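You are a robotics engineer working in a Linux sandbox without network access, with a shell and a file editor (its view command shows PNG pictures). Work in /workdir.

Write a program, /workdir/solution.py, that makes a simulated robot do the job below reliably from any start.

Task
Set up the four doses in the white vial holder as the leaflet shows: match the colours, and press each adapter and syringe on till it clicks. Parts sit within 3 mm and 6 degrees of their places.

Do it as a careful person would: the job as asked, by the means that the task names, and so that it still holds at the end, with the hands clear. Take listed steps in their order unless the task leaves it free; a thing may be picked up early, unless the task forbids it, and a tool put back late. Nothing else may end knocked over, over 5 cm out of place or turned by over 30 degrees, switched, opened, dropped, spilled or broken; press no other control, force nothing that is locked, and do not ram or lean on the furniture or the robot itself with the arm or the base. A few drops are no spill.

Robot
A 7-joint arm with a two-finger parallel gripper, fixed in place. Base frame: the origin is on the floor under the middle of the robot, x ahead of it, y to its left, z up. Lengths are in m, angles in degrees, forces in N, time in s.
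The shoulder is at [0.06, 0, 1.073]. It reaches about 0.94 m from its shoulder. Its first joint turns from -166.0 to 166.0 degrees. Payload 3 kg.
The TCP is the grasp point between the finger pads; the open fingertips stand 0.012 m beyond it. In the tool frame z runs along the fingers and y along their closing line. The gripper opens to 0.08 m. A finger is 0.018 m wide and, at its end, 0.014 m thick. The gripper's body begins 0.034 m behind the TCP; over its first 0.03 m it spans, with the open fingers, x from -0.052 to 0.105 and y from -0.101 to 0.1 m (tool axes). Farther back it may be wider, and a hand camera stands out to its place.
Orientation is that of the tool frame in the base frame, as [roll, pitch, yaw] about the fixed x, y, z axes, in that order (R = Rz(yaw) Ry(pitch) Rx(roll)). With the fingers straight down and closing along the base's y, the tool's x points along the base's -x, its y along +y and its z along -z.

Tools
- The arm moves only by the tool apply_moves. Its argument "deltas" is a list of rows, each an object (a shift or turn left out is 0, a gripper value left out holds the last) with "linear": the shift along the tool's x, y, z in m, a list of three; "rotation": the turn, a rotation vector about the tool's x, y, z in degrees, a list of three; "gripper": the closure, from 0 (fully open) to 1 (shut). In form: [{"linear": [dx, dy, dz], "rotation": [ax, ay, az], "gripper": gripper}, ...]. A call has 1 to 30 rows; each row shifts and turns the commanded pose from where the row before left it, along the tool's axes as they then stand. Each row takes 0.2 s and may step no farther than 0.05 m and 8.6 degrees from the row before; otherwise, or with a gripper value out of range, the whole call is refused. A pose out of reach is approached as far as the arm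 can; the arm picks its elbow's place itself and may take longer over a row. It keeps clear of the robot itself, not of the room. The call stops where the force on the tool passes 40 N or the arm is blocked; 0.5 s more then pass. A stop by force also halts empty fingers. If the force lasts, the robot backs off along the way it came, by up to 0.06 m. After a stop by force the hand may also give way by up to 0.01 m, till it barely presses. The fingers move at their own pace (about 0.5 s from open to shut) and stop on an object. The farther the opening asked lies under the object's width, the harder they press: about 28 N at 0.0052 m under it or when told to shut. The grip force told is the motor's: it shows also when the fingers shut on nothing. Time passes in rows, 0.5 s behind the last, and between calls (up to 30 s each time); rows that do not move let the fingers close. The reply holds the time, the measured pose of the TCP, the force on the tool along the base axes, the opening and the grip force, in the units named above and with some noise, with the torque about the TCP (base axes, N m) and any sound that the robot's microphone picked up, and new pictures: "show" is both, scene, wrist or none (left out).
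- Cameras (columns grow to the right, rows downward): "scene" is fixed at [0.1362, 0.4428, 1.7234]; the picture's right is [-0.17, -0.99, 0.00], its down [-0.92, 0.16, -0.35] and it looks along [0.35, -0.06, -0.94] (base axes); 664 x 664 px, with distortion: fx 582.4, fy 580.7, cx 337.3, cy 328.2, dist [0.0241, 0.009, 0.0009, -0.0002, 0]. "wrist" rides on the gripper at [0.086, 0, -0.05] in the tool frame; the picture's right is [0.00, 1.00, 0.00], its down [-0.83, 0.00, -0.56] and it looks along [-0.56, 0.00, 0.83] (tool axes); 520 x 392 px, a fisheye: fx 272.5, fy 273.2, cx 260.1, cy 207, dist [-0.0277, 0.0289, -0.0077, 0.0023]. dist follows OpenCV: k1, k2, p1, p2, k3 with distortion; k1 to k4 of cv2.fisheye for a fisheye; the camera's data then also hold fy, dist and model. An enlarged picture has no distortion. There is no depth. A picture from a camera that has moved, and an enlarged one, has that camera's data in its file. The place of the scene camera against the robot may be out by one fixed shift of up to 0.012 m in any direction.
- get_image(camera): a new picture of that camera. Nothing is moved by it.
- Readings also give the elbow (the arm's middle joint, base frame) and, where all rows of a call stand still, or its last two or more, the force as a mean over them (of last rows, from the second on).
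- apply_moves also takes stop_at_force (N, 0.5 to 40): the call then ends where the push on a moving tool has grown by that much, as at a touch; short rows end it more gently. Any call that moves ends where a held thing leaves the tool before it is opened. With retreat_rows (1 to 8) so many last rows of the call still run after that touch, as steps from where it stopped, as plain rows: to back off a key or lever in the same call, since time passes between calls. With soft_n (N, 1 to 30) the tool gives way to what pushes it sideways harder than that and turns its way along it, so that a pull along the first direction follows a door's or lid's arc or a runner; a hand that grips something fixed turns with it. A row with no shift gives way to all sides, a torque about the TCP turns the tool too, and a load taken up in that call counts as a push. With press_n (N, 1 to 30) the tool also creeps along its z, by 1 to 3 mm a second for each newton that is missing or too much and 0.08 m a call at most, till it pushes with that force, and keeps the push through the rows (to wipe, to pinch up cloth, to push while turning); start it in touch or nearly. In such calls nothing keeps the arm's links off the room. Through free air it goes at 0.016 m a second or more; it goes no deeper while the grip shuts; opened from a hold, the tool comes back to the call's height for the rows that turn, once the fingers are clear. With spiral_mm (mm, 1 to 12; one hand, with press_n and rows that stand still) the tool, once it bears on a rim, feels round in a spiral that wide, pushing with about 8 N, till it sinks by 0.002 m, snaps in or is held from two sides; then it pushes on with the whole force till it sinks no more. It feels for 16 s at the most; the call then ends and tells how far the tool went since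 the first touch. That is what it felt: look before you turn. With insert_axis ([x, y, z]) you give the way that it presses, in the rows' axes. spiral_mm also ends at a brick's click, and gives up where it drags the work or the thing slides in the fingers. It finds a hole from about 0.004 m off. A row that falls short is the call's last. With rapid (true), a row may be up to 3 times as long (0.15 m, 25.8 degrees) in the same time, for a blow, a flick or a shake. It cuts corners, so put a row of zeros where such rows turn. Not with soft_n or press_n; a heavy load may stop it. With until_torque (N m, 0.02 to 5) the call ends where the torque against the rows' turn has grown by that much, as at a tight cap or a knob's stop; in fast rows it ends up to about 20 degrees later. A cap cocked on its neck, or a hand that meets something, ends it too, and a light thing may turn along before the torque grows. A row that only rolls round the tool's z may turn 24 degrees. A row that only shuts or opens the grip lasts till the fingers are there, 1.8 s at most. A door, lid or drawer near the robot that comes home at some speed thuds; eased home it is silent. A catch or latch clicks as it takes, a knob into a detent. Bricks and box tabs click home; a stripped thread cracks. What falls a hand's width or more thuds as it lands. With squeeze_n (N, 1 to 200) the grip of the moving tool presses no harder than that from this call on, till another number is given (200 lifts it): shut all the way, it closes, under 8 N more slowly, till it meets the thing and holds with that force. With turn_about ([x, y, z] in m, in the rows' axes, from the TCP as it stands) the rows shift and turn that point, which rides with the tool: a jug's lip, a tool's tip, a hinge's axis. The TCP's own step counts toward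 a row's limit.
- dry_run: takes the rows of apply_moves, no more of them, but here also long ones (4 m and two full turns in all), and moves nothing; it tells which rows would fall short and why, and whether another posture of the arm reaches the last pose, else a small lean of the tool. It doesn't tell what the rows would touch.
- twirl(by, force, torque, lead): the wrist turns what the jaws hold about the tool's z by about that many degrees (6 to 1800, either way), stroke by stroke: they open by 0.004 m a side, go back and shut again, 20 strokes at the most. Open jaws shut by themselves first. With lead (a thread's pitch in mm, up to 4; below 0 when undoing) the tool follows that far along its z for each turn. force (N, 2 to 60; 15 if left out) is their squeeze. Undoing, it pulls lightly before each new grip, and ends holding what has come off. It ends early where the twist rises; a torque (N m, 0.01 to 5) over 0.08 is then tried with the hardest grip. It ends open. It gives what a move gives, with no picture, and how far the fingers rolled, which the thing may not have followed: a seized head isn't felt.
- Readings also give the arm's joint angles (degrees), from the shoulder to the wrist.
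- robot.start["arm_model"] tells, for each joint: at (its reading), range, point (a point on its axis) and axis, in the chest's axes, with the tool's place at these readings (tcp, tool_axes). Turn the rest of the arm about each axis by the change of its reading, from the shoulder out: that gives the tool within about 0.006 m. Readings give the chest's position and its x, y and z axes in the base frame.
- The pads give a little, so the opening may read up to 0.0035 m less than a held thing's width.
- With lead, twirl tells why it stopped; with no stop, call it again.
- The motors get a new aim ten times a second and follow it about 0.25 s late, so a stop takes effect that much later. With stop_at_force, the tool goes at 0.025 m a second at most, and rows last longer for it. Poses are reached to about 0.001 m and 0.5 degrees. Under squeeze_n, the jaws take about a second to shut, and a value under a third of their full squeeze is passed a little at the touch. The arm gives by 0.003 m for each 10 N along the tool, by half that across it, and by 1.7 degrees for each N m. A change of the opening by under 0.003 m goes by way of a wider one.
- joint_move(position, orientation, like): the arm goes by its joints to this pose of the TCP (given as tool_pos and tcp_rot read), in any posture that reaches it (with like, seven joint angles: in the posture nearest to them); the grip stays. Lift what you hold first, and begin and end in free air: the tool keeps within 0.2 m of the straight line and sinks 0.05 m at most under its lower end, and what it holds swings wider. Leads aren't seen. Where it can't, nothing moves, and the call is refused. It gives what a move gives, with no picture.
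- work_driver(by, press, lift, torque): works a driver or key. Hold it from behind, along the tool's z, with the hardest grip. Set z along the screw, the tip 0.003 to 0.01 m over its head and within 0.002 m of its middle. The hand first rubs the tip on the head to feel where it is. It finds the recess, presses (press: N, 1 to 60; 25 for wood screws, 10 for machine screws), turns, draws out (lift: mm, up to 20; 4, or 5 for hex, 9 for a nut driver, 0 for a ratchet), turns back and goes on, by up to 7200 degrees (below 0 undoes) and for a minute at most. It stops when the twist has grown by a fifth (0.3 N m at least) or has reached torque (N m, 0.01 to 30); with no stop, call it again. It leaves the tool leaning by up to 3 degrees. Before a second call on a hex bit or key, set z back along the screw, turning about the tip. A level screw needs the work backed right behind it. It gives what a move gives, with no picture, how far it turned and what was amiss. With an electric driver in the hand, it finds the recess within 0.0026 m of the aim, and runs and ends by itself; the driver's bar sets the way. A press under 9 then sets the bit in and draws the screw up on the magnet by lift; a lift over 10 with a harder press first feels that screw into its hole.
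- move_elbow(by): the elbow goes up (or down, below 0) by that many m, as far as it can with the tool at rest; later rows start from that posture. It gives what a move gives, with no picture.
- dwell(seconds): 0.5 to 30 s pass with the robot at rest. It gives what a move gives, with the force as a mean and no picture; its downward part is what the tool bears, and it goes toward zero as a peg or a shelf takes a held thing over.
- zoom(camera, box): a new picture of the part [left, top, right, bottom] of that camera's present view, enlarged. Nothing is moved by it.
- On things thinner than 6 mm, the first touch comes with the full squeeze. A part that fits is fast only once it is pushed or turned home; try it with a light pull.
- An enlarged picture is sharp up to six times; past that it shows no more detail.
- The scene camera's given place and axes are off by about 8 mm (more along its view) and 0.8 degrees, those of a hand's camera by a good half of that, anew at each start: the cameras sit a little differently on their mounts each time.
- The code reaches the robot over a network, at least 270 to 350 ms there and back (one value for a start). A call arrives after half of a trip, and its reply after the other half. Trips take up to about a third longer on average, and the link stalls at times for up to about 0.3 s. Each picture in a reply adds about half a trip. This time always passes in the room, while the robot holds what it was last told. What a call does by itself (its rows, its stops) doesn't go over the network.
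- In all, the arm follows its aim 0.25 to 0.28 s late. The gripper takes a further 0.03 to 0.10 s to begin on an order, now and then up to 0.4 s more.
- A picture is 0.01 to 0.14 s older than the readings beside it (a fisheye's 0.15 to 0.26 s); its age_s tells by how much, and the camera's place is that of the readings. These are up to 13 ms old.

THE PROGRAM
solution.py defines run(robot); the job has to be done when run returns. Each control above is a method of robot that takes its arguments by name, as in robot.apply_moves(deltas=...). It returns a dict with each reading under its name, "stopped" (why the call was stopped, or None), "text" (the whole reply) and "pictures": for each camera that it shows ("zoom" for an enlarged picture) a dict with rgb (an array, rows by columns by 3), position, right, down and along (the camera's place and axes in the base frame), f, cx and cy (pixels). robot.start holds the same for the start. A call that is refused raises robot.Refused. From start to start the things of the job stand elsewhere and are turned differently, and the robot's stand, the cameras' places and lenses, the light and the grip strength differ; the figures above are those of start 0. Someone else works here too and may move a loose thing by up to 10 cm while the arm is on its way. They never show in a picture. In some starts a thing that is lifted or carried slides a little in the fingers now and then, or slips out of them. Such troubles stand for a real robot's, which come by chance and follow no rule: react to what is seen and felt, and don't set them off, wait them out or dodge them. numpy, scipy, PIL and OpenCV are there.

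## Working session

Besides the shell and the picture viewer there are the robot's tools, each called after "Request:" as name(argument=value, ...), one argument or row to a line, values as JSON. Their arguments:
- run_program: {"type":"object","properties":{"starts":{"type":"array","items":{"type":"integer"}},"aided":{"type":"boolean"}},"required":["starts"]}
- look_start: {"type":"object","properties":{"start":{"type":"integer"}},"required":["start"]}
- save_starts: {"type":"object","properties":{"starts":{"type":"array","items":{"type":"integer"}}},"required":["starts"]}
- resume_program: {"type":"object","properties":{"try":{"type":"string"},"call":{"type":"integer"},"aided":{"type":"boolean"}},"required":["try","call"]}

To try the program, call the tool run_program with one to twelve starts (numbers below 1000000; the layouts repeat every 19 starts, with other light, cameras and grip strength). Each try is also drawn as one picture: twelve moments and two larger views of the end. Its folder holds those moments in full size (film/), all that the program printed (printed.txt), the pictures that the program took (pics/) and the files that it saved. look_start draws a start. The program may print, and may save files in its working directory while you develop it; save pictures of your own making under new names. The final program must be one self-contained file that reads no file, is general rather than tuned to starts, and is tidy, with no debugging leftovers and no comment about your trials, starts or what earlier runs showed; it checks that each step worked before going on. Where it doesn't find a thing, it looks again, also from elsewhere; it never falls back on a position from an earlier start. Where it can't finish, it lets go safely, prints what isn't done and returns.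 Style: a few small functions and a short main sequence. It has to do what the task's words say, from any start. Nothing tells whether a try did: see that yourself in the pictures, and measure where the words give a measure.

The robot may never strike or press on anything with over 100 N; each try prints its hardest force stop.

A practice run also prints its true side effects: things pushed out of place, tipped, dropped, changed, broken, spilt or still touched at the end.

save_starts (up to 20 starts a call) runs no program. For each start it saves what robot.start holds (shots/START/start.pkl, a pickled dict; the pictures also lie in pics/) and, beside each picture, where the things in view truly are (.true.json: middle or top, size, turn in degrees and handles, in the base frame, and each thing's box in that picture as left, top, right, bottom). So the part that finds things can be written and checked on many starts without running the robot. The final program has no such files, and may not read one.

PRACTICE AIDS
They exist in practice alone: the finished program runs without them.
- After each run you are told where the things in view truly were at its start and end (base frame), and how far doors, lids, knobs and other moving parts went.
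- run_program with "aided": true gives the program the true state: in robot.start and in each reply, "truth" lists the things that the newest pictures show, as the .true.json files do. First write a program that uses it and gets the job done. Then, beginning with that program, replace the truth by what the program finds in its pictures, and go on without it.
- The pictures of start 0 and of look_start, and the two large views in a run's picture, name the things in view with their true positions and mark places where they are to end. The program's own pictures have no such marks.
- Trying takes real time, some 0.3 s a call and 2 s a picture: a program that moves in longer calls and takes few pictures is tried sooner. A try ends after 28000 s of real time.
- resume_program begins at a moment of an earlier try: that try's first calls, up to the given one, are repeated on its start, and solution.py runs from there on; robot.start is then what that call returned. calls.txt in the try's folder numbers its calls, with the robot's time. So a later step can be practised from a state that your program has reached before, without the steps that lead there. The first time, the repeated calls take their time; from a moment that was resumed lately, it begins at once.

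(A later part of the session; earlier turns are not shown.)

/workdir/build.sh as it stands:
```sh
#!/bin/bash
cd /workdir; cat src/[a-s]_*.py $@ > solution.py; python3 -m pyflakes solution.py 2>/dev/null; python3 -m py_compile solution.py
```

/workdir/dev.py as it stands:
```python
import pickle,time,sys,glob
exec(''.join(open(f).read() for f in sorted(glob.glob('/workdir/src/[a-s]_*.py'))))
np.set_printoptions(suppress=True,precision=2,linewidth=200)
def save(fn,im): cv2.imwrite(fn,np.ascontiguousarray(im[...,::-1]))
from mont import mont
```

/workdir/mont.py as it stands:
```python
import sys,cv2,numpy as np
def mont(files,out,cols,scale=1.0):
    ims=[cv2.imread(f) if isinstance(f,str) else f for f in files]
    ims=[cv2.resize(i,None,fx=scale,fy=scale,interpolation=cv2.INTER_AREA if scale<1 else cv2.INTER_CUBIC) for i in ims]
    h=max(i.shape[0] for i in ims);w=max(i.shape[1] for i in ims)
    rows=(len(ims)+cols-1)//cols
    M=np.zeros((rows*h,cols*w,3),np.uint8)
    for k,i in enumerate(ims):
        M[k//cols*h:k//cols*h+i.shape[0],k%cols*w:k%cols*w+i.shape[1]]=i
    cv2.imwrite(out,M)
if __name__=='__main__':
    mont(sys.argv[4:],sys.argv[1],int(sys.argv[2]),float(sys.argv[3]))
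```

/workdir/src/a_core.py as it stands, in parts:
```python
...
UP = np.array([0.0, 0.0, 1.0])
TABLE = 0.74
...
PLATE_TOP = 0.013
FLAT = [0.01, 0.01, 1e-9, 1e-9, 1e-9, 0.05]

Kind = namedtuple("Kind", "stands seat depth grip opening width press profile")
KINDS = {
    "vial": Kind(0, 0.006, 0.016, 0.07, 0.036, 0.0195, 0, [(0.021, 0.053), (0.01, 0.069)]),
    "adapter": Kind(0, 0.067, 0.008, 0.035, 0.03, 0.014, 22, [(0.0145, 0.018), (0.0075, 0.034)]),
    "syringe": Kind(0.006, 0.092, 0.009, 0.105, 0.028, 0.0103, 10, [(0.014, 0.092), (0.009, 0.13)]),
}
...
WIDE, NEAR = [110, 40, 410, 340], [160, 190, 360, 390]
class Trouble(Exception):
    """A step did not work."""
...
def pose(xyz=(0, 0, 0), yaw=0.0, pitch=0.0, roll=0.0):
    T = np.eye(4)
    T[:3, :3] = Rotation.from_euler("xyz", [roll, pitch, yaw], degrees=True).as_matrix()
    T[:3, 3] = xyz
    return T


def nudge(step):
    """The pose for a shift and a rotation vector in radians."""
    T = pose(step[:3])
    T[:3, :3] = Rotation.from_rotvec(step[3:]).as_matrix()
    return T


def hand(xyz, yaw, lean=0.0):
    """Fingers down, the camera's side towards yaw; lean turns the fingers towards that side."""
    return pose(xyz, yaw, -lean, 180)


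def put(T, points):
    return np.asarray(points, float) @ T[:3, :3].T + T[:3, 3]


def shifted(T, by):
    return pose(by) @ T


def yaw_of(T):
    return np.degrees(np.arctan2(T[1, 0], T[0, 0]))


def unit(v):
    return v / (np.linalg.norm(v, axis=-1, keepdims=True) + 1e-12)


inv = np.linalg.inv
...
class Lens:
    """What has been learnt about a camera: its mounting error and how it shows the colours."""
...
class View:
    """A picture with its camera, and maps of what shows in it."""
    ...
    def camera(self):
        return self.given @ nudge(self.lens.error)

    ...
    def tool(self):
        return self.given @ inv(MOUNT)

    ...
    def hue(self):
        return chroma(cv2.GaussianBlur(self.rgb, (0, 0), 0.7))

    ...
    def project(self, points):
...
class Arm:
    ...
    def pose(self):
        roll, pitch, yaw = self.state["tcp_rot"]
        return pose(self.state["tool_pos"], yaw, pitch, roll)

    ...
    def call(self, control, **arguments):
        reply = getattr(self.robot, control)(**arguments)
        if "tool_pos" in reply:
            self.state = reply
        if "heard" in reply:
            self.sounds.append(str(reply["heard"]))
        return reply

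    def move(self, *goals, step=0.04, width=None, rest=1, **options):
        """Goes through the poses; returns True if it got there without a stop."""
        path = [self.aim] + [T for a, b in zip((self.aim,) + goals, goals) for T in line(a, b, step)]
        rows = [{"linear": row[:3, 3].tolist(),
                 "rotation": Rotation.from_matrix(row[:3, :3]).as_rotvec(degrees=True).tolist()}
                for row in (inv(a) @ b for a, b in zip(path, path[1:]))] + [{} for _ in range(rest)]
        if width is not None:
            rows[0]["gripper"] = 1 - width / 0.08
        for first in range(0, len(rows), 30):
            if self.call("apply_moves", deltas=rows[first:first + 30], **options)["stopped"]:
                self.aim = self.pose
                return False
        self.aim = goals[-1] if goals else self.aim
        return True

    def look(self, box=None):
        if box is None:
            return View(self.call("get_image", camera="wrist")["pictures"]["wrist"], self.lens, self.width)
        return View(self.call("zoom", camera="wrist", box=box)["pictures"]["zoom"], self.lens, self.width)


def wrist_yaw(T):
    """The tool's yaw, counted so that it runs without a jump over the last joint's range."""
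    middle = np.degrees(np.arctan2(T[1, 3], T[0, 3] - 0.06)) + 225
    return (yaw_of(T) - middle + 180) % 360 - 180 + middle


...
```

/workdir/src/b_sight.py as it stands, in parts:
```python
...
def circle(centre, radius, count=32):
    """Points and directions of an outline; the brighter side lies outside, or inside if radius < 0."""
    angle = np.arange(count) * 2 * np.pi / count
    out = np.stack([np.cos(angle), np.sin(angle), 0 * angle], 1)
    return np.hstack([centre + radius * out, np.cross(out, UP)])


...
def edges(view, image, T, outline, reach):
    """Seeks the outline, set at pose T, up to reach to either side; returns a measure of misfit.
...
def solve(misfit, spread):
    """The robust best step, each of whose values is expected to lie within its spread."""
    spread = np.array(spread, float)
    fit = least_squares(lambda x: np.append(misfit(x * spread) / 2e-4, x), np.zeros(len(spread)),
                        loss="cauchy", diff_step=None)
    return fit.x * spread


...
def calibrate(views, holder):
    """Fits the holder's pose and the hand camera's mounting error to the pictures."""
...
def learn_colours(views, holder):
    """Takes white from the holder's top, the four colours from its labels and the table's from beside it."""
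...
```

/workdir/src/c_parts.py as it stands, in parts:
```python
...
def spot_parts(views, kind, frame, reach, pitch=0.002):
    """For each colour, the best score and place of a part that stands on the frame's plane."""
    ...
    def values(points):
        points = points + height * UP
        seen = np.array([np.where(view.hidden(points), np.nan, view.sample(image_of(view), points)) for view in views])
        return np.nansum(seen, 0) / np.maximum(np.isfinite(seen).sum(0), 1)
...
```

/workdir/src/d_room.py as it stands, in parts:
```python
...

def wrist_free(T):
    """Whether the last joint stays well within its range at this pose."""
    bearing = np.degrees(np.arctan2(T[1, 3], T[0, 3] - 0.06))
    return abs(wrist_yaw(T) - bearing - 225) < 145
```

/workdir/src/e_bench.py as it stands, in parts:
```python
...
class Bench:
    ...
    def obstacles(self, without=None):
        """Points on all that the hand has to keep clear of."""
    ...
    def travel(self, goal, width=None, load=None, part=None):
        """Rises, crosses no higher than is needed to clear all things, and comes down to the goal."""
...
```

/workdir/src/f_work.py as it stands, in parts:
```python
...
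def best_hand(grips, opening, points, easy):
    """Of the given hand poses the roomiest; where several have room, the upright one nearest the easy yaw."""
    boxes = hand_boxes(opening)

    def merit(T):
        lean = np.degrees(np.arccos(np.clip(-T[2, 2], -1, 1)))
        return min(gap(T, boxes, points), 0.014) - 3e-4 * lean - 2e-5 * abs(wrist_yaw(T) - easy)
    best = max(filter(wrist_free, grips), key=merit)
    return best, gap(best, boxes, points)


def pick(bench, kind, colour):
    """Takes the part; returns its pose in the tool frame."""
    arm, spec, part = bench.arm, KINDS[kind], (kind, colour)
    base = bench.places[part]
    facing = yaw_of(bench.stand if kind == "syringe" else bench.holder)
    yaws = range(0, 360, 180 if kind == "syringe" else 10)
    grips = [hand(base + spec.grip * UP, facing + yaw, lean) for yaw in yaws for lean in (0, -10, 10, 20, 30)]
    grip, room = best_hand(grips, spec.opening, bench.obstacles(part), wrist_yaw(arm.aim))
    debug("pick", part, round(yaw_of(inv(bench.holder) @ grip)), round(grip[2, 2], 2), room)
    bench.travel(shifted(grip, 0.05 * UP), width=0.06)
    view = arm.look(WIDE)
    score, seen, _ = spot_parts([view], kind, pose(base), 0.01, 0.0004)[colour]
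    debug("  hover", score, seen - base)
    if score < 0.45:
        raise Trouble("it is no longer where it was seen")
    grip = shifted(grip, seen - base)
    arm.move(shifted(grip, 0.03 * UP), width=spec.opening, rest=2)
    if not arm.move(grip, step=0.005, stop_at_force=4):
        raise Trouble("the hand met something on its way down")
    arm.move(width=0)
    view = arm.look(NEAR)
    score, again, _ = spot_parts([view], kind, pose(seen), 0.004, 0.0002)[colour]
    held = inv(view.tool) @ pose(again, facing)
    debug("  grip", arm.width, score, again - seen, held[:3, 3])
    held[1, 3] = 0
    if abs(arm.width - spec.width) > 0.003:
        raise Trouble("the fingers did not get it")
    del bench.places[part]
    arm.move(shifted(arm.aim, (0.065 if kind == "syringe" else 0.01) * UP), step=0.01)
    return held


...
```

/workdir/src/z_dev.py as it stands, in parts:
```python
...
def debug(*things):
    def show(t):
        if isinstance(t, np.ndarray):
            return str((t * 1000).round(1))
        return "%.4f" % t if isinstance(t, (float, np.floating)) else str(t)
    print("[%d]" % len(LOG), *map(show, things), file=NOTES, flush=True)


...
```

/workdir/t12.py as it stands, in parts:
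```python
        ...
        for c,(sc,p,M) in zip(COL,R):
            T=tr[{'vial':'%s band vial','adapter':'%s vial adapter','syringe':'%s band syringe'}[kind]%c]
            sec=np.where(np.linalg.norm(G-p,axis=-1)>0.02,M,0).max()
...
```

View /workdir/tmp/m.png

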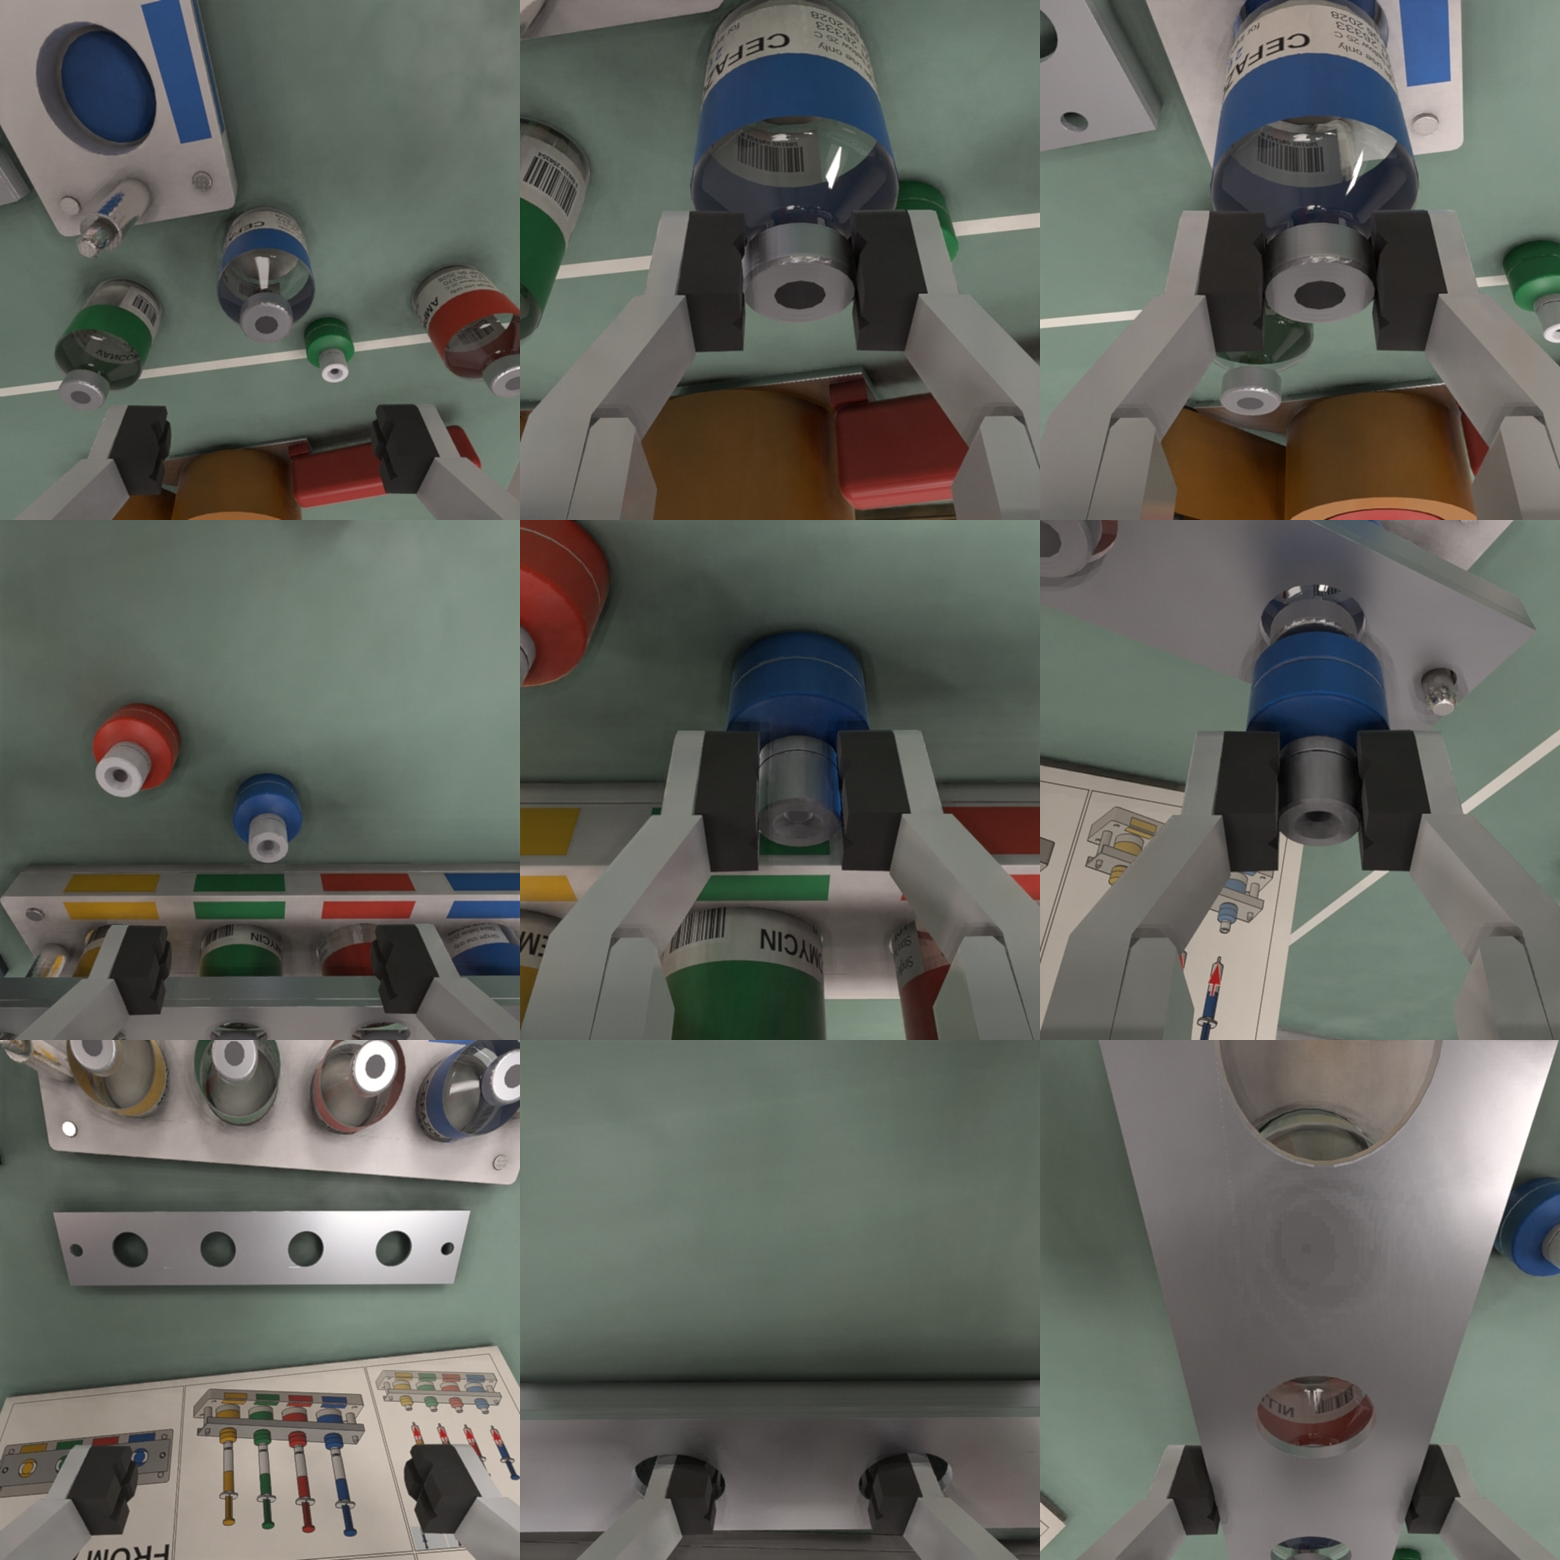

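```bash
cd /workdir && cat > t14.py <<'EOF'
from dev import *
L=pickle.load(open(sys.argv[1]+'/log.pkl','rb'))
for i,l in enumerate(L[int(sys.argv[2]):int(sys.argv[3])],int(sys.argv[2])+1):
    r=l['reply'];A=l.get('after',l['aim'])
    if 'tool_pos' in r: print(i,'move',len(l['arguments'].get('deltas',[])),(np.array(r['tool_pos'])-A[:3,3])*1000,'STOP' if r['stopped'] else '')
    else:
        v=View(list(r['pictures'].values())[0],Lens());E=v.tool@inv(A)
        print(i,'   pic',(v.tool[:3,3]-A[:3,3])*1000,np.degrees(Rotation.from_matrix(E[:3,:3]).as_rotvec()))
EOF
python3 t14.py runs/012_start15 22 75
```

```text
23 move 13 [0.12 0.88 0.7 ] 
24    pic [-0.73  0.94  0.96] [ 0.19 -0.33 -0.16]
25 move 11 [-1.05  0.82  1.1 ] 
26    pic [-1.29  0.87  1.36] [ 0.19 -0.32 -0.15]
27 move 3 [-0.55  0.32 -0.  ] 
28 move 8 [0.55 0.42 0.3 ] 
29 move 1 [0.55 0.42 0.4 ] 
30    pic [0.08 0.54 0.63] [ 0.15 -0.3  -0.14]
31 move 3 [ 0.35  0.62 -0.3 ] 
32 move 10 [-0.1  -0.5   1.98] 
33 move 3 [ 0.1  -0.5   1.08] 
34    pic [-0.09 -0.71  1.48] [ 0.36 -0.09 -0.08]
35 move 11 [0. 0. 0.] STOP
36 move 1 [ 0.1 -0.1 -0.1] 
37 move 4 [ 0.3  0.  -1.1] 
38 move 10 [-1.27 -0.47 -0.2 ] 
39    pic [-1.32 -0.34  0.13] [0.18 0.01 0.11]
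40 move 3 [-0.97 -0.37  1.4 ] 
41 move 8 [-0.67 -0.47 -0.7 ] 
42 move 1 [-0.57 -0.57 -0.7 ] 
43    pic [-0.76 -0.8  -0.2 ] [0.13 0.04 0.13]
44 move 3 [ 0.03 -0.27  0.3 ] 
45 move 14 [-1.07  1.26  1.3 ] 
46 move 3 [-1.17  1.26  0.8 ] 
47    pic [-1.62  1.56  1.19] [ 0.04 -0.06  0.01]
48 move 11 [0. 0. 0.] STOP
49 move 1 [ 0.1  0.1 -0.2] 
50 move 4 [ 0.5 -0.4 -0.7] 
51 move 9 [-1.33  1.23  0.3 ] 
52    pic [-1.26  1.33  0.38] [ 0.16 -0.02  0.12]
53 move 3 [-0.33  0.53 -0.8 ] 
54 move 8 [-0.03  0.33 -0.1 ] 
55 move 1 [-0.03  0.23 -0.  ] 
56    pic [-0.32  0.54  0.38] [ 0.24 -0.02 -0.16]
57 move 3 [-0.23 -0.37 -0.3 ] 
58 move 13 [ 0.4  -1.57 -0.78] 
59 move 3 [-0.2  -0.47  0.02] 
60    pic [-0.42 -0.26  0.24] [ 0.27  0.   -0.3 ]
61 move 11 [0. 0. 0.] STOP
62 move 1 [0.1 1.  0. ] 
63 move 4 [-2.6  1.4  0.2] 
64 move 9 [-2.27 -2.32 -1.5 ] 
65    pic [-2.19 -2.29 -1.14] [ 0.17 -0.17 -0.02]
66 move 3 [-1.57 -1.42 -1.7 ] 
67 move 8 [-1.17 -1.02 -1.2 ] 
68 move 1 [-1.17 -0.92 -1.  ] 
69    pic [-1.48 -1.1  -0.76] [ 0.16 -0.18 -0.02]
70 move 3 [-1.07 -0.82 -0.5 ] 
71 move 24 [ 0.8   0.43 -1.13] 
72 move 3 [ 1.    0.43 -0.83] 
73    pic [ 0.46  0.4  -0.11] [ 0.11 -0.22 -0.14]
74 move 11 [0. 0. 0.] STOP
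75 move 1 [0. 0. 0.] 
```

```bash
cd /workdir && cat >> src/c_parts.py <<'EOF'


def band(view, T, radius, low, high):
    """The lower edge, upper edge and sides of an upright band as the camera sees them, bright within."""
    eye = put(inv(T), view.camera[:3, 3]) * [1, 1, 0]
    limit = np.degrees(np.arccos(min(radius / np.linalg.norm(eye), 0.9)))
    front = np.array([put(pose(yaw=part * limit), unit(eye)) for part in np.linspace(-1, 1, 25)])
    sides = [[*(radius * out + height * UP), *unit(np.cross(eye, out))]
             for out in front[[0, -1]] for height in np.linspace(low, high, 10)[1:-1]]
    return (np.hstack([radius * front + low * UP, np.cross(UP, front)])[1:-1],
            np.hstack([radius * front + high * UP, np.cross(front, UP)])[4:-4], np.array(sides))
EOF
cat > t15.py <<'EOF'
from dev import *
COL=['blue','red','green','yellow']
def setup(run):
    L=pickle.load(open(run+'/log.pkl','rb'))
    lens=Lens();P=[l for l in L if l['control']=='get_image']
    near=[View(l['reply']['pictures']['wrist'],lens,0.08) for l in P[7:12]]
    import re
    m=re.search(r'holder \[(.*?)\] (\S+)',open(run+'/notes.txt').read())
    H=pose(np.array(m[1].split(),float)/1000,float(m[2]))
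    H,_=calibrate(near,H);learn_colours(near,H)
    return L,lens,H
def truth(L,i,kind,c):
    n={'vial':'%s band vial','adapter':'%s vial adapter','syringe':'%s band syringe','plate':'neck plate%.0s'}[kind]%COL[c]
    t=[t for t in L[i-1]['reply'].get('truth',[]) if t['name']==n]
    return t[0] if t else None
def zoom(L,i,lens): return View(L[i-1]['reply']['pictures']['zoom'],lens,0.02)
if __name__=='__main__':
  L,lens,H=setup('runs/012_start15')
  for kind,items,g0 in(('vial',[(0,26,30),(1,39,43),(2,52,56),(3,65,69)],[0.021,0.029,0.046,0.00445,0.0685]),('adapter',[(0,104,108),(1,119,123),(2,134,138),(3,149,153)],[0.0145,0,0.0165,0.0075,0.034])):
    g=np.array(g0);V=[(c,zoom(L,i,lens),k) for c,a,b in items for k,i in enumerate((a,b))]
    tr=np.array([truth(L,a,kind,c)['centre'][:2] for c,a,b in items]);xy=np.array([[t,t] for t in tr])
    def outl(v,T,g,c,k):
        lo,hi,si=band(v,T,*g[:3]);col=lens.colours[c];im=v.hue@col/(col@col)
        if kind=='vial': return [(im,lo),(im,hi),(im,si),(v.pale,circle([0,0,g[4]],g[3]))]
        return [(im,lo),(im,si)]+([(v.pale,circle([0,0,g[4]],-g[3]))] if k==0 else [])
    for reach in(0.003,0.0015,0.001):
        E=[]
        for c,v,k in V:
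            T=pose((*xy[c,k],TABLE))
            for j,(im,o) in enumerate(outl(v,T,g,c,k)):
                o=o.copy();E.append((c,v,k,j,o,edges(v,im,T,o,reach)))
        def res(x,split=False):
            gg=g+x[:5];XY=xy+x[5:].reshape(4,2,2);R=[]
            for c,v,k,j,o,m in E:
                T=pose((*XY[c,k],TABLE));o[:]=outl(v,T,gg,c,k)[j][1];R.append(m(T))
            return R if split else np.concatenate(R+[(XY[:,0]-tr).ravel()*0.7,(XY[:,0]-XY[:,1])[:,0]*0])
        x=solve(res,[0.001]*5+[0.003]*16);R=res(x,True);g=g+x[:5];xy=xy+x[5:].reshape(4,2,2)
    print(kind,g*1000)
    for c in range(4):
        v=V[2*c+1][1];print(' ',c,'hover-truth',(xy[c,0]-tr[c])*1000,'grip-hover (tool)',v.tool[:2,:2].T@(xy[c,1]-xy[c,0])*1000,'in tool',put(inv(v.tool),(*xy[c,1],TABLE))*1000,[(len(r),round(float(np.median(abs(r)))*1000,2)) for e,r in zip(E,R) if e[0]==c and len(r)])
EOF
python3 t15.py
```

```text
vial [20.93 29.39 48.01  4.28 70.16]
  0 hover-truth [ 0.64 -0.4 ] grip-hover (tool) [0.02 1.35] in tool [-1.04  0.08 70.63] [(23, 0.12), (17, 0.12), (11, 0.25), (32, 0.01), (23, 0.09), (17, 0.23), (15, 0.14), (32, 0.37)]
  1 hover-truth [ 0.46 -0.49] grip-hover (tool) [0.56 4.18] in tool [ 0.03  0.13 69.8 ] [(23, 0.07), (17, 0.07), (16, 0.23), (32, 0.02), (23, 0.12), (17, 0.16), (16, 0.2), (32, 0.15)]
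  2 hover-truth [ 1.12 -0.93] grip-hover (tool) [-0.3   2.53] in tool [-0.56  0.17 70.39] [(23, 0.21), (17, 0.11), (10, 0.22), (32, 0.02), (23, 0.23), (17, 0.13), (14, 0.18), (32, 0.2)]
  3 hover-truth [-0.06 -0.79] grip-hover (tool) [0.37 4.33] in tool [-0.99  0.53 69.24] [(23, 0.14), (17, 0.21), (16, 0.24), (32, 0.02), (23, 0.04), (17, 0.06), (16, 0.09), (32, 0.04)]
adapter [14.33  0.75 16.39  7.52 33.45]
  0 hover-truth [-0.86 -0.23] grip-hover (tool) [0.24 0.6 ] in tool [-3.83  0.79 34.75] [(23, 0.01), (16, 0.18), (31, 0.04), (23, 0.05), (15, 0.18)]
  1 hover-truth [ 0.16 -0.46] grip-hover (tool) [0.06 1.49] in tool [-3.86  0.76 35.42] [(23, 0.05), (16, 0.13), (32, 0.05), (23, 0.03), (16, 0.16)]
  2 hover-truth [-0.39  0.39] grip-hover (tool) [-0.07  2.33] in tool [-4.1   0.88 35.66] [(23, 0.02), (13, 0.25), (28, 0.05), (23, 0.03), (14, 0.12)]
  3 hover-truth [ 0.17 -0.38] grip-hover (tool) [-0.43  0.27] in tool [-0.96  4.26 91.62] [(22, 0.07), (16, 0.11), (32, 0.05), (1, 0.54), (14, 0.23)]
```

```bash
cd /workdir && cat >> src/c_parts.py <<'EOF'


def outlines(view, part, T):
    """Pairs of a map and an outline by which the part can be measured."""
    kind, colour = part[0], view.lens.colours[part[1]]
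    strength = view.hue @ colour / (colour @ colour)
    if kind == "vial":
        return [(strength, np.vstack(band(view, T, 0.021, 0.029, 0.047))), (view.pale, circle([0, 0, 0.069], 0.0043))]
    if kind == "adapter":
        lower, _, sides = band(view, T, 0.0144, 0.0006, 0.0165)
        return [(strength, np.vstack([lower, sides]))]
    return [(strength, circle([0, 0, 0.13], -0.009))]


def fit_part(view, part, T, spread=FLAT, reaches=(0.004, 0.002, 0.001)):
    """Sets the part's pose by its outline; returns it with the share of the outline that fits."""
    for reach in reaches:
        shapes = outlines(view, part, T)
        misfits = [edges(view, image, T, outline, reach) for image, outline in shapes]

        def misfit(x):
            return np.concatenate([measure(T @ nudge(x)) for measure in misfits])
        step = solve(misfit, spread)
        share = (np.abs(misfit(step)) < 0.0005).sum() / sum(len(outline) for _, outline in shapes)
        T = T @ nudge(step)
    return T, share
EOF
python3 - <<'EOF'
import os;os.chdir('/workdir')
s=open('src/a_core.py').read()
s=s.replace("FLAT = [0.01, 0.01, 1e-9, 1e-9, 1e-9, 0.05]","FLAT = [0.01, 0.01, 1e-9, 1e-9, 1e-9, 0.05]\nUPRIGHT = [0.01, 0.01, 1e-9, 1e-9, 1e-9, 1e-9]")
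old=s[s.index("        for first in range(0, len(rows), 30):"):s.index("    def look(")]
s=s.replace(old,'''        for first in range(0, len(rows), 30):
            reply = self.call("apply_moves", deltas=rows[first:first + 30], **options)
            if reply["stopped"] or "out of reach" in reply["text"]:
                self.aim = self.pose
                return False
        self.aim = path[-1]
        return True

    def feel(self, down, force, step=0.003):
        """Goes straight down till the push has grown by force; returns True if it met something."""
        start = self.aim
        met = not self.move(shifted(start, -down * UP), step=step, stop_at_force=force)
        if met:
            self.aim = shifted(start, (self.pose - start)[2, 3] * UP)
        return met

''')
open('src/a_core.py','w').write(s)
s=open('src/c_parts.py').read()
s=s.replace("spread=FLAT, reaches","spread=UPRIGHT, reaches")
open('src/c_parts.py','w').write(s)
s=open('src/d_room.py').read()
old=s[s.index("def wrist_free"):]
s=s.replace(old,'''def in_reach(T):
    """Whether the last joint stays well within its range and the elbow need not fold up at this pose."""
    wrist = put(T, (0, 0, -0.21)) - [0.06, 0, 0]
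    bearing = np.degrees(np.arctan2(T[1, 3], T[0, 3] - 0.06))
    return abs(wrist_yaw(T) - bearing - 225) < 145 and np.hypot(*wrist[:2]) > 0.315
''')
open('src/d_room.py','w').write(s)
s=open('src/f_work.py').read()
s=s.replace("wrist_free","in_reach")
s=s.replace("grips = [hand(base + spec.grip * UP, facing + yaw, lean) for yaw in yaws for lean in (0, -10, 10, 20, 30)]",
"grips = [hand(base + (spec.grip + abs(lean) * 7e-5) * UP, facing + yaw, lean)\n             for yaw in yaws for lean in (0, -10, 10, 20, 30, 40)]")
old=s[s.index("    score, seen, _ = spot_parts([view], kind, pose(base)"):s.index("    if abs(arm.width - spec.width)")]
s=s.replace(old,'''    stands, share = fit_part(view, part, pose(base, facing))
    debug("  hover", share, stands[:3, 3] - base)
    if share < 0.4:
        raise Trouble("it is no longer where it was seen")
    grip = shifted(grip, stands[:3, 3] - base)
    arm.aim = shifted(arm.aim, 0.5 * (view.tool - arm.aim)[:3, 3])
    arm.move(shifted(grip, 0.03 * UP), width=spec.opening, rest=2)
    if arm.feel(0.03, 4, 0.005):
        raise Trouble("the hand met something on its way down")
    arm.move(width=0)
    view = arm.look(NEAR)
    again, share = fit_part(view, part, stands) if kind != "syringe" else (stands, 0)
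    held = inv(view.tool) @ again
    debug("  grip", arm.width, share, (again - stands)[:3, 3], held[:3, 3])
    held[1, 3] = 0
''')
open('src/f_work.py','w').write(s)
EOF
cat > tmp/x_offsets.py <<'EOF'


def try_at(arm, goal, spec, off, how):
    G = goal @ pose((off[0] / 1000, off[1] / 1000, 0))
    arm.move(shifted(G, (spec.depth + 0.004) * UP), step=0.004)
    view = arm.look(NEAR)
    arm.aim = shifted(arm.aim, 0.7 * (view.tool - arm.aim)[:3, 3])
    arm.move(shifted(G, (spec.depth + 0.002) * UP), step=0.004, rest=0)
    arm.sounds.clear()
    force = {0: 12, 22: 22, 10: 12}[spec.press]
    if how == "plain":
        arm.feel(spec.depth + 0.018, force, 0.003)
    else:
        r = arm.call("apply_moves", deltas=[{}] * 3, press_n=force, spiral_mm=4)
        debug(r["text"][r["text"].index("elbow"):].split("\n")[1:-2], r["stopped"])
        arm.aim = arm.pose
    rest = (inv(goal) @ arm.pose)[:3, 3]
    debug("   ", how, off, rest, arm.state["force"], arm.sounds, arm.width)
    if not arm.sounds:
        arm.move(shifted(arm.aim, (spec.depth + 0.004 + rest[2]) * UP), step=0.004) if spec.press or off != (0, 0) else None
    return bool(arm.sounds)


def put_in(bench, kind, colour, held):
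    arm, spec, seat = bench.arm, KINDS[kind], bench.seat(kind, colour)
    yaws = range(0, 360, 180 if kind == "syringe" else 10)
    goals = [pose(seat, yaw_of(bench.holder) + yaw) @ inv(held) for yaw in yaws]
    goal, room = best_hand(goals, spec.opening, bench.obstacles(), wrist_yaw(arm.aim))
    radius, height = np.max(spec.profile, 0)
    load = (held, (np.array([[0, 0, height / 2]]), np.array([[radius, radius, height / 2]])))
    bench.travel(shifted(goal, (spec.depth + 0.012) * UP), load=load)
    how = "plain" if colour < 2 else "spiral"
    offs = [(d, 0) if colour % 2 else (0, d) for d in ((1, 2, 3, 4) if kind == "vial" else (4, 3, 2, 1))] + [(0, 0)]
    for off in offs:
        if try_at(arm, goal, spec, off, how):
            break
    arm.move(width=spec.opening)
    arm.move(shifted(arm.aim, 0.04 * UP), step=0.02)
    debug("  end", arm.sounds)
    bench.places[kind, colour] = seat
    bench.done.add((kind, colour))
EOF
./build.sh tmp/x_offsets.py src/z_dev.py
```

```text
(no output)
```

Request:
run_program(
  starts=[8],
  aided=true,
)

```text
start 8: the program ran to its end; ended at 418 s after 167 calls; force stops 0; side effects: none; picture: runs/013_start8/film.png
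truly, at the start (base frame, m): neck plate middle [0.583, 0.14, 0.746], turned -70.0 degrees; blue band vial middle [0.295, 0.272, 0.775], turned -154.0 degrees; red band vial middle [0.44, 0.319, 0.775], turned -13.0 degrees; green band vial middle [0.387, 0.184, 0.775], turned -40.0 degrees; yellow band vial middle [0.303, 0.138, 0.775], turned -29.0 degrees; blue vial adapter middle [0.361, 0.033, 0.757], turned 13.0 degrees; blue band syringe middle [0.583, -0.166, 0.811], turned -94.0 degrees; red vial adapter middle [0.306, -0.113, 0.757], turned 84.0 degrees; red band syringe middle [0.473, -0.159, 0.811], turned -94.0 degrees; green vial adapter middle [0.361, -0.033, 0.757], turned -39.0 degrees; green band syringe middle [0.529, -0.163, 0.811], turned -94.0 degrees; yellow vial adapter middle [0.278, 0.019, 0.757], turned 24.0 degrees; yellow band syringe middle [0.416, -0.154, 0.811], turned -94.0 degrees; red tape gun middle [0.436, 0.449, 0.769], turned 10.0 degrees; dose leaflet middle [0.775, 0.121, 0.873], turned -92.0 degrees
truly, at the end (base frame, m): neck plate middle [0.576, 0.149, 0.746], turned -72.0 degrees; blue band vial middle [0.457, 0.154, 0.781], turned -154.0 degrees; red band vial middle [0.454, 0.08, 0.787], turned -14.0 degrees; green band vial middle [0.457, 0.029, 0.781], turned -42.0 degrees; yellow band vial middle [0.465, -0.018, 0.782], turned -8.0 degrees; blue vial adapter middle [0.361, 0.033, 0.757], turned 13.0 degrees; blue band syringe middle [0.583, -0.166, 0.811], turned -94.0 degrees; red vial adapter middle [0.306, -0.113, 0.757], turned 84.0 degrees; red band syringe middle [0.473, -0.159, 0.811], turned -94.0 degrees; green vial adapter middle [0.361, -0.033, 0.757], turned -39.0 degrees; green band syringe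 middle [0.529, -0.163, 0.811], turned -94.0 degrees; yellow vial adapter middle [0.278, 0.019, 0.757], turned 24.0 degrees; yellow band syringe middle [0.416, -0.154, 0.811], turned -94.0 degrees; syringe stand middle [0.5, -0.16, 0.76], turned -94.0 degrees
truly, parts that move: left spill locker door turns from 0 (shut) to 105 (open) degrees: 0 at the start, 0 to 0 on the way, 0 at the end; brown ward carton right bottom flap turns from 90 (shut) to 0 (open) degrees: -0 at the start, -0 to -0 on the way, -0 at the end; brown ward carton right wall turns from 90 (shut) to 0 (open) degrees: 2 at the start, 2 to 2 on the way, 2 at the end
Not done: the hand met something on its way down
```

```bash
cd /workdir && cut -c1-330 runs/013_start8/notes.txt
```

```text
[24] holder [456.4  60.7 740. ] -89.9368 0.0001 [-1.6 -1.   5.6  1.1 -8.5 -6.5]
[24] plate 0.5401
[24] vial [0.78, 0.84, 0.78, 0.85]
[24] adapter [0.93, 0.92, 0.93, 0.93]
[24] syringe [0.89, 0.88, 0.88, 0.89]
[24] pick ('vial', 0) -10 -1.0000 0.0507
[26]   hover 0.9205 [ 2.4 -0.6  0. ]
[30]   grip 0.0193 0.8295 [ 0.9 -0.   0. ] [-0.3  0.2 69.5]
[36]     plain (0, 1) [ 0.1 -0.3  0.3] [-0.4, 0.1, 0.8] [] 0.0193
[41]     plain (0, 2) [0.9 0.3 0.2] [0.5, -1.1, 1.7] [] 0.0193
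[46]     plain (0, 3) [  0.7   2.2 -15.6] [0.2, 0.1, 0.6] [] 0.0193
[51]     plain (0, 4) [  0.3   3.5 -15.6] [1.1, 0.3, 1.1] [] 0.0193
[56]     plain (0, 0) [ 0.4 -0.5  0.3] [-1.6, 0.3, -0.1] [] 0.0193
[58]   end []
[58] pick ('vial', 1) -10 -1.0000 0.0472
[60]   hover 0.9659 [ 1.5 -1.4  0. ]
[64]   grip 0.0192 0.8523 [-0.1 -0.2  0. ] [ 1.6  0.1 70.1]
[70]     plain (1, 0) [ 0.5 -1.2  0.3] [0.1, 0.2, -0.3] [] 0.0192
[75]     plain (2, 0) [ 1.8 -0.2  0.4] [-0.2, 0.6, 1.3] [] 0.0192
[80]     plain (3, 0) [2.7 0.  0.1] [0.4, 2.1, 0.4] [] 0.0192
[85]     plain (4, 0) [ 4.5  0.4 -0.4] [1.4, 2.7, 3.1] [] 0.0192
[90]     plain (0, 0) [  0.   -0.6 -15. ] [0.3, 0.0, 1.3] [] 0.0192
[92]   end []
[92] pick ('vial', 2) -10 -1.0000 0.0216
[94]   hover 0.9318 [ 0.4 -1.3  0. ]
[98]   grip 0.0193 0.8409 [-1.4  0.5  0. ] [ 0.6  0.5 69.2]
[104] ["joints allow a turn about the tool's z of: [240.0, -180.0]", 'the tool went since the first touch: [0.001, -0.0005, 0.0004]'] None
[104]     spiral (0, 1) [ 1.1 -0.8  0.2] [-0.7, 0.0, 7.7] [] 0.0192
[109] STOP stopped in row 3: it sank and bears again, or is held from two sides; the commanded pose is now the measured one
[109] ["joints allow a turn about the tool's z of: [240.0, -140.0]", 'the tool went since the first touch: [0.0016, -0.0012, -0.0158]', 'chest position: [-0.0001, 0.0, 1.073]'] stopped in row 3: it sank and bears again, or is held from two sides; the commanded pose is now the measured one
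[109]     spiral (0, 2) [ 1.1  0.  -0.1] [-0.2, 0.2, 1.4] [] 0.0192
[114] STOP stopped in row 3: it sank and bears again, or is held from two sides; the commanded pose is now the measured one
[114] ["joints allow a turn about the tool's z of: [240.0, -180.0]", 'the tool went since the first touch: [0.0025, -0.0012, -0.0158]', 'chest position: [-0.0001, 0.0, 1.073]'] stopped in row 3: it sank and bears again, or is held from two sides; the commanded pose is now the measured one
[114]     spiral (0, 3) [ 0.1 -0.5  0.1] [-0.3, -0.4, 1.5] [] 0.0192
[119] STOP stopped in row 3: it sank and bears again, or is held from two sides; the commanded pose is now the measured one
[119] ["joints allow a turn about the tool's z of: [240.0, -180.0]", 'the tool went since the first touch: [0.0015, -0.0038, -0.0151]', 'chest position: [-0.0002, 0.0, 1.073]'] stopped in row 3: it sank and bears again, or is held from two sides; the commanded pose is now the measured one
[119]     spiral (0, 4) [ 3.6  1.2 -0.6] [-1.0, 0.5, 1.6] [] 0.0192
[124] STOP stopped in row 3: it sank and bears again, or is held from two sides; the commanded pose is now the measured one
[124] ["joints allow a turn about the tool's z of: [240.0, -180.0]", 'the tool went since the first touch: [0.0003, 0.0002, -0.0151]', 'chest position: [-0.0002, 0.0, 1.073]'] stopped in row 3: it sank and bears again, or is held from two sides; the commanded pose is now the measured one
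[124]     spiral (0, 0) [ 0.6 -0.7  0.1] [-0.2, 0.1, 0.4] [] 0.0192
[126]   end []
[126] pick ('vial', 3) -50 -0.9800 0.0599
[128]   hover 0.9091 [-0.3 -0.3  0. ]
[132]   grip 0.0190 1.0000 [-0.6  0.7  0. ] [-13.1   0.1  70.3]
[138] ["joints allow a turn about the tool's z of: [220.0, -170.0]", 'the tool went since the first touch: [0.0016, -0.0009, -0.0009]'] None
[138]     spiral (1, 0) [ 4.1 -2.7  1.1] [-3.0, 4.2, 6.9] [] 0.0197
[143] ["joints allow a turn about the tool's z of: [220.0, -170.0]", 'the tool went since the first touch: [0.0011, 0.004, -0.0008]'] None
[143]     spiral (2, 0) [0.6 0.1 1.3] [1.3, 1.5, 8.2] [] 0.0191
[148] ["joints allow a turn about the tool's z of: [220.0, -160.0]", 'the tool went since the first touch: [0.0041, -0.0005, -0.0003]'] None
[148]     spiral (3, 0) [  4.   -4.5 -13.6] [-2.2, 3.8, 8.6] [] 0.0190
[153] ["joints allow a turn about the tool's z of: [170.0, -160.0]", 'the tool went since the first touch: [0.0015, -0.0036, 0.0002]'] None
[153]     spiral (4, 0) [ 10.8  -3.4 -12.6] [-0.5, 2.2, 7.2] [] 0.0191
[158] ["joints allow a turn about the tool's z of: [220.0, -160.0]", 'the tool went since the first touch: [0.0029, 0.0005, 0.0]'] None
[158]     spiral (0, 0) [  1.9  -2.3 -13.1] [-5.6, 5.4, 8.7] [] 0.0191
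[160]   end []
[162] plate 0.6094 [582.1 140.1 740. ] -70.3308
[162]   across 0.0074
[162]   along 0.0211 -70 -0.9848
```

View /workdir/runs/013_start8/film.png

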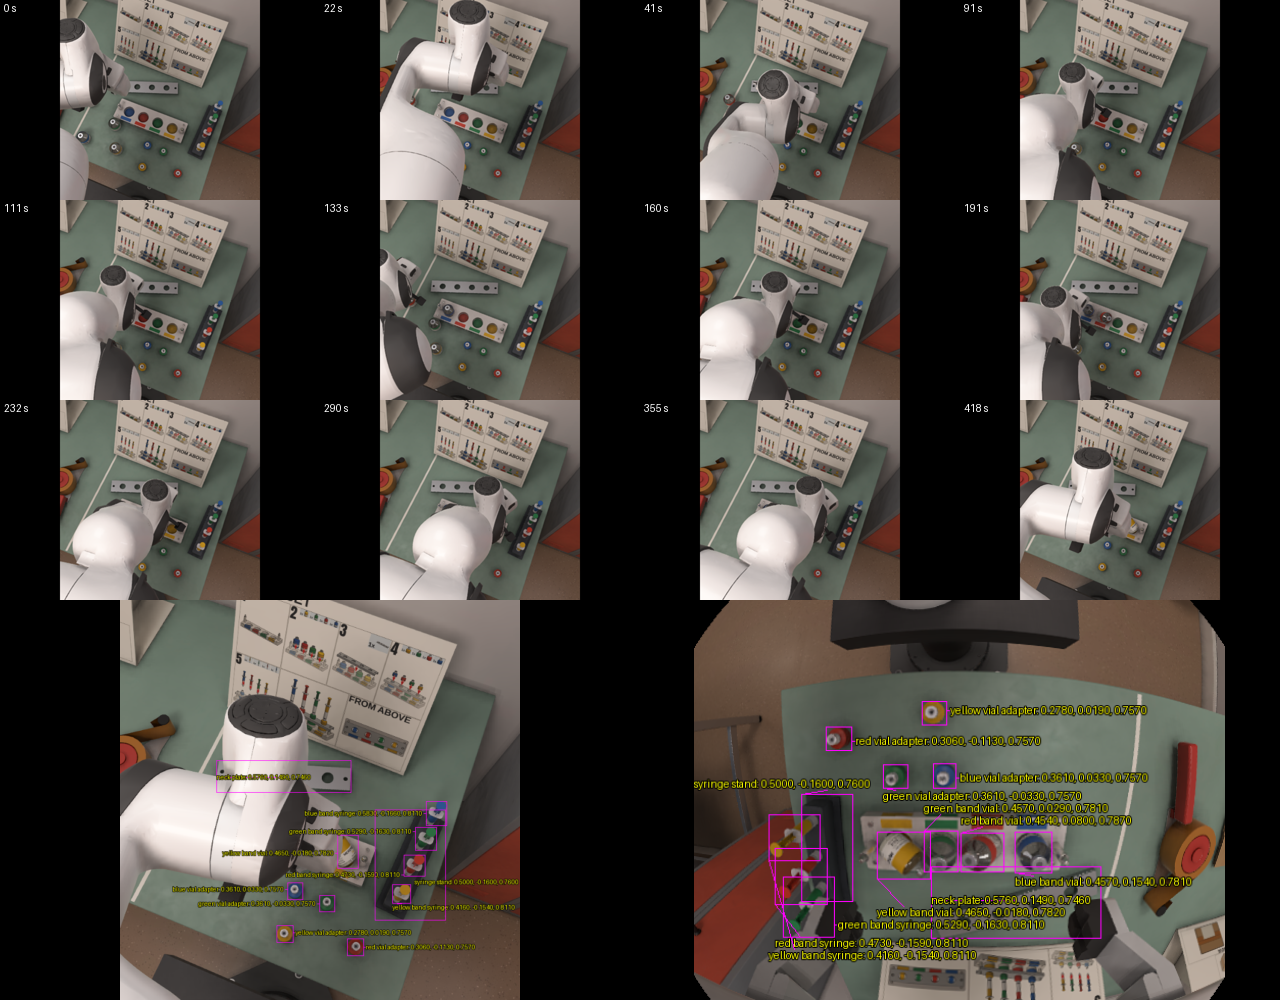

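```bash
cd /workdir && cat > t16.py <<'EOF'
from t15 import *
L,lens,H=setup('runs/013_start8')
for i in range(159,168):
    r=L[i-1]['reply'];t=truth(L,i,'plate',0);print(i,L[i-1]['control'],r.get('tool_pos'),r.get('stopped') and r['stopped'][:30],t and (t['centre'],t['yaw']))
ims=[]
for c,calls in enumerate(([30,34,39,44,49,54],[64,68,73,78,83,88],[98,102,107,112,117,122],[132,136,141,146,151,156])):
    held=None
    for i in calls:
        v=zoom(L,i,lens);t=truth(L,i,'vial',c)
        if held is None:
            T,sh=fit_part(v,('vial',c),pose((*t['centre'][:2],TABLE),yaw_of(v.tool)));held=inv(v.tool)@T
        T,sh=fit_part(v,('vial',c),v.tool@held,[0.003,0.001,0.003,0.01,0.1,1e-9],(0.004,0.004,0.002,0.001))
        held=inv(v.tool)@T
        print(c,i,round(sh,2),'held',put(held,(0,0,0.065))*1000,'tilt',round(np.degrees(np.arccos(T[2,2])),1),t['tilt'],'err',(put(T,(0,0,0.0345))-t['centre'])*1000)
        im=v.data['rgb'][...,::-1].copy()
        for _,o in outlines(v,('vial',c),T):
            for p in v.project(put(T,o[:,:3])): cv2.circle(im,(int(p[0]*16),int(p[1]*16)),24,(255,0,255),-1,cv2.LINE_AA,4)
        ims.append(im[:400,110:410])
mont(ims[6:12]+ims[18:],'tmp/m.png',6,0.85)
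EOF
python3 t16.py
```

```text
159 apply_moves [0.4584, -0.0338, 0.8307] None ([0.583, 0.14, 0.746], -70.0)
160 apply_moves [0.4603, -0.0348, 0.8671] None ([0.583, 0.14, 0.746], -70.0)
161 apply_moves [0.6086, 0.1471, 0.9356] None ([0.583, 0.14, 0.746], -70.0)
162 zoom None None ([0.583, 0.14, 0.746], -70.0)
163 apply_moves [0.5819, 0.1388, 0.7824] None ([0.583, 0.14, 0.746], -70.0)
164 apply_moves [0.5843, 0.1383, 0.7648] None ([0.583, 0.14, 0.746], -70.0)
165 apply_moves [0.5845, 0.1383, 0.7638] stopped in row 3: the force on ([0.583, 0.14, 0.746], -70.0)
166 apply_moves [0.3553, 0.0592, 1.0421] None ([0.576, 0.149, 0.746], -72.0)
167 get_image None None ([0.576, 0.149, 0.746], -72.0)
0 30 0.98 held [0.03 0.36 4.14] tilt 0.9 0 err [-0.62 -0.96 -0.17]
0 34 0.98 held [-0.    0.36  4.15] tilt 1.0 0 err [-0.74 -0.76 -0.07]
0 39 0.99 held [0.01 0.34 4.13] tilt 1.1 0 err [-1.16 -0.43  0.47]
0 44 0.99 held [0.01 0.35 4.13] tilt 1.1 0 err [-0.76 -0.93 -0.11]
0 49 0.99 held [0.01 0.34 4.1 ] tilt 1.2 0 err [-0.26 -1.27  0.89]
0 54 0.98 held [0.02 0.34 4.07] tilt 1.2 0 err [-1.09 -0.75  0.61]
1 64 1.0 held [1.89 0.35 4.69] tilt 1.1 0 err [-0.36 -0.82 -0.08]
1 68 1.0 held [1.92 0.35 4.67] tilt 1.1 0 err [-1.1  -1.26  0.01]
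1 73 1.0 held [1.95 0.34 4.54] tilt 1.1 0 err [-0.46 -0.68  0.46]
1 78 1.0 held [1.89 0.35 4.58] tilt 0.1 1 err [-0.59 -0.43  0.63]
1 83 1.0 held [1.88 0.35 4.54] tilt 0.8 2 err [-0.6  -1.08  0.94]
1 88 1.0 held [1.85 0.35 4.57] tilt 3.3 4 err [-0.28 -0.62 -0.02]
2 98 0.98 held [1.03 0.33 3.61] tilt 0.8 0 err [-0.78 -1.16  0.1 ]
2 102 1.0 held [1.   0.34 3.62] tilt 0.8 0 err [-1.   -1.17  0.65]
2 107 0.99 held [0.87 0.33 3.97] tilt 1.0 1 err [-0.9  -0.54  0.7 ]
2 112 1.0 held [0.87 0.32 3.94] tilt 0.6 1 err [-0.41 -0.68  0.51]
2 117 1.0 held [0.88 0.31 3.9 ] tilt 0.5 0 err [-0.7  -1.01  0.85]
2 122 0.99 held [0.9  0.33 3.91] tilt 1.5 2 err [-0.43 -1.14  0.55]
3 132 1.0 held [-1.44  0.34  5.68] tilt 0.7 0 err [-1.03 -0.54  0.14]
3 136 1.0 held [-1.59  0.35  5.73] tilt 0.5 0 err [-0.85 -0.34  1.08]
3 141 0.99 held [-1.66  0.31  4.64] tilt 2.0 3 err [-0.83 -0.45  0.15]
3 146 0.99 held [-1.76  0.35  4.61] tilt 1.2 0 err [-1.18 -0.4   0.73]
3 151 0.97 held [-1.64  0.33  4.06] tilt 8.9 8 err [-0.98 -1.05  0.81]
3 156 0.99 held [-1.62  0.33  4.03] tilt 4.4 4 err [-1.17 -0.86  0.3 ]
```

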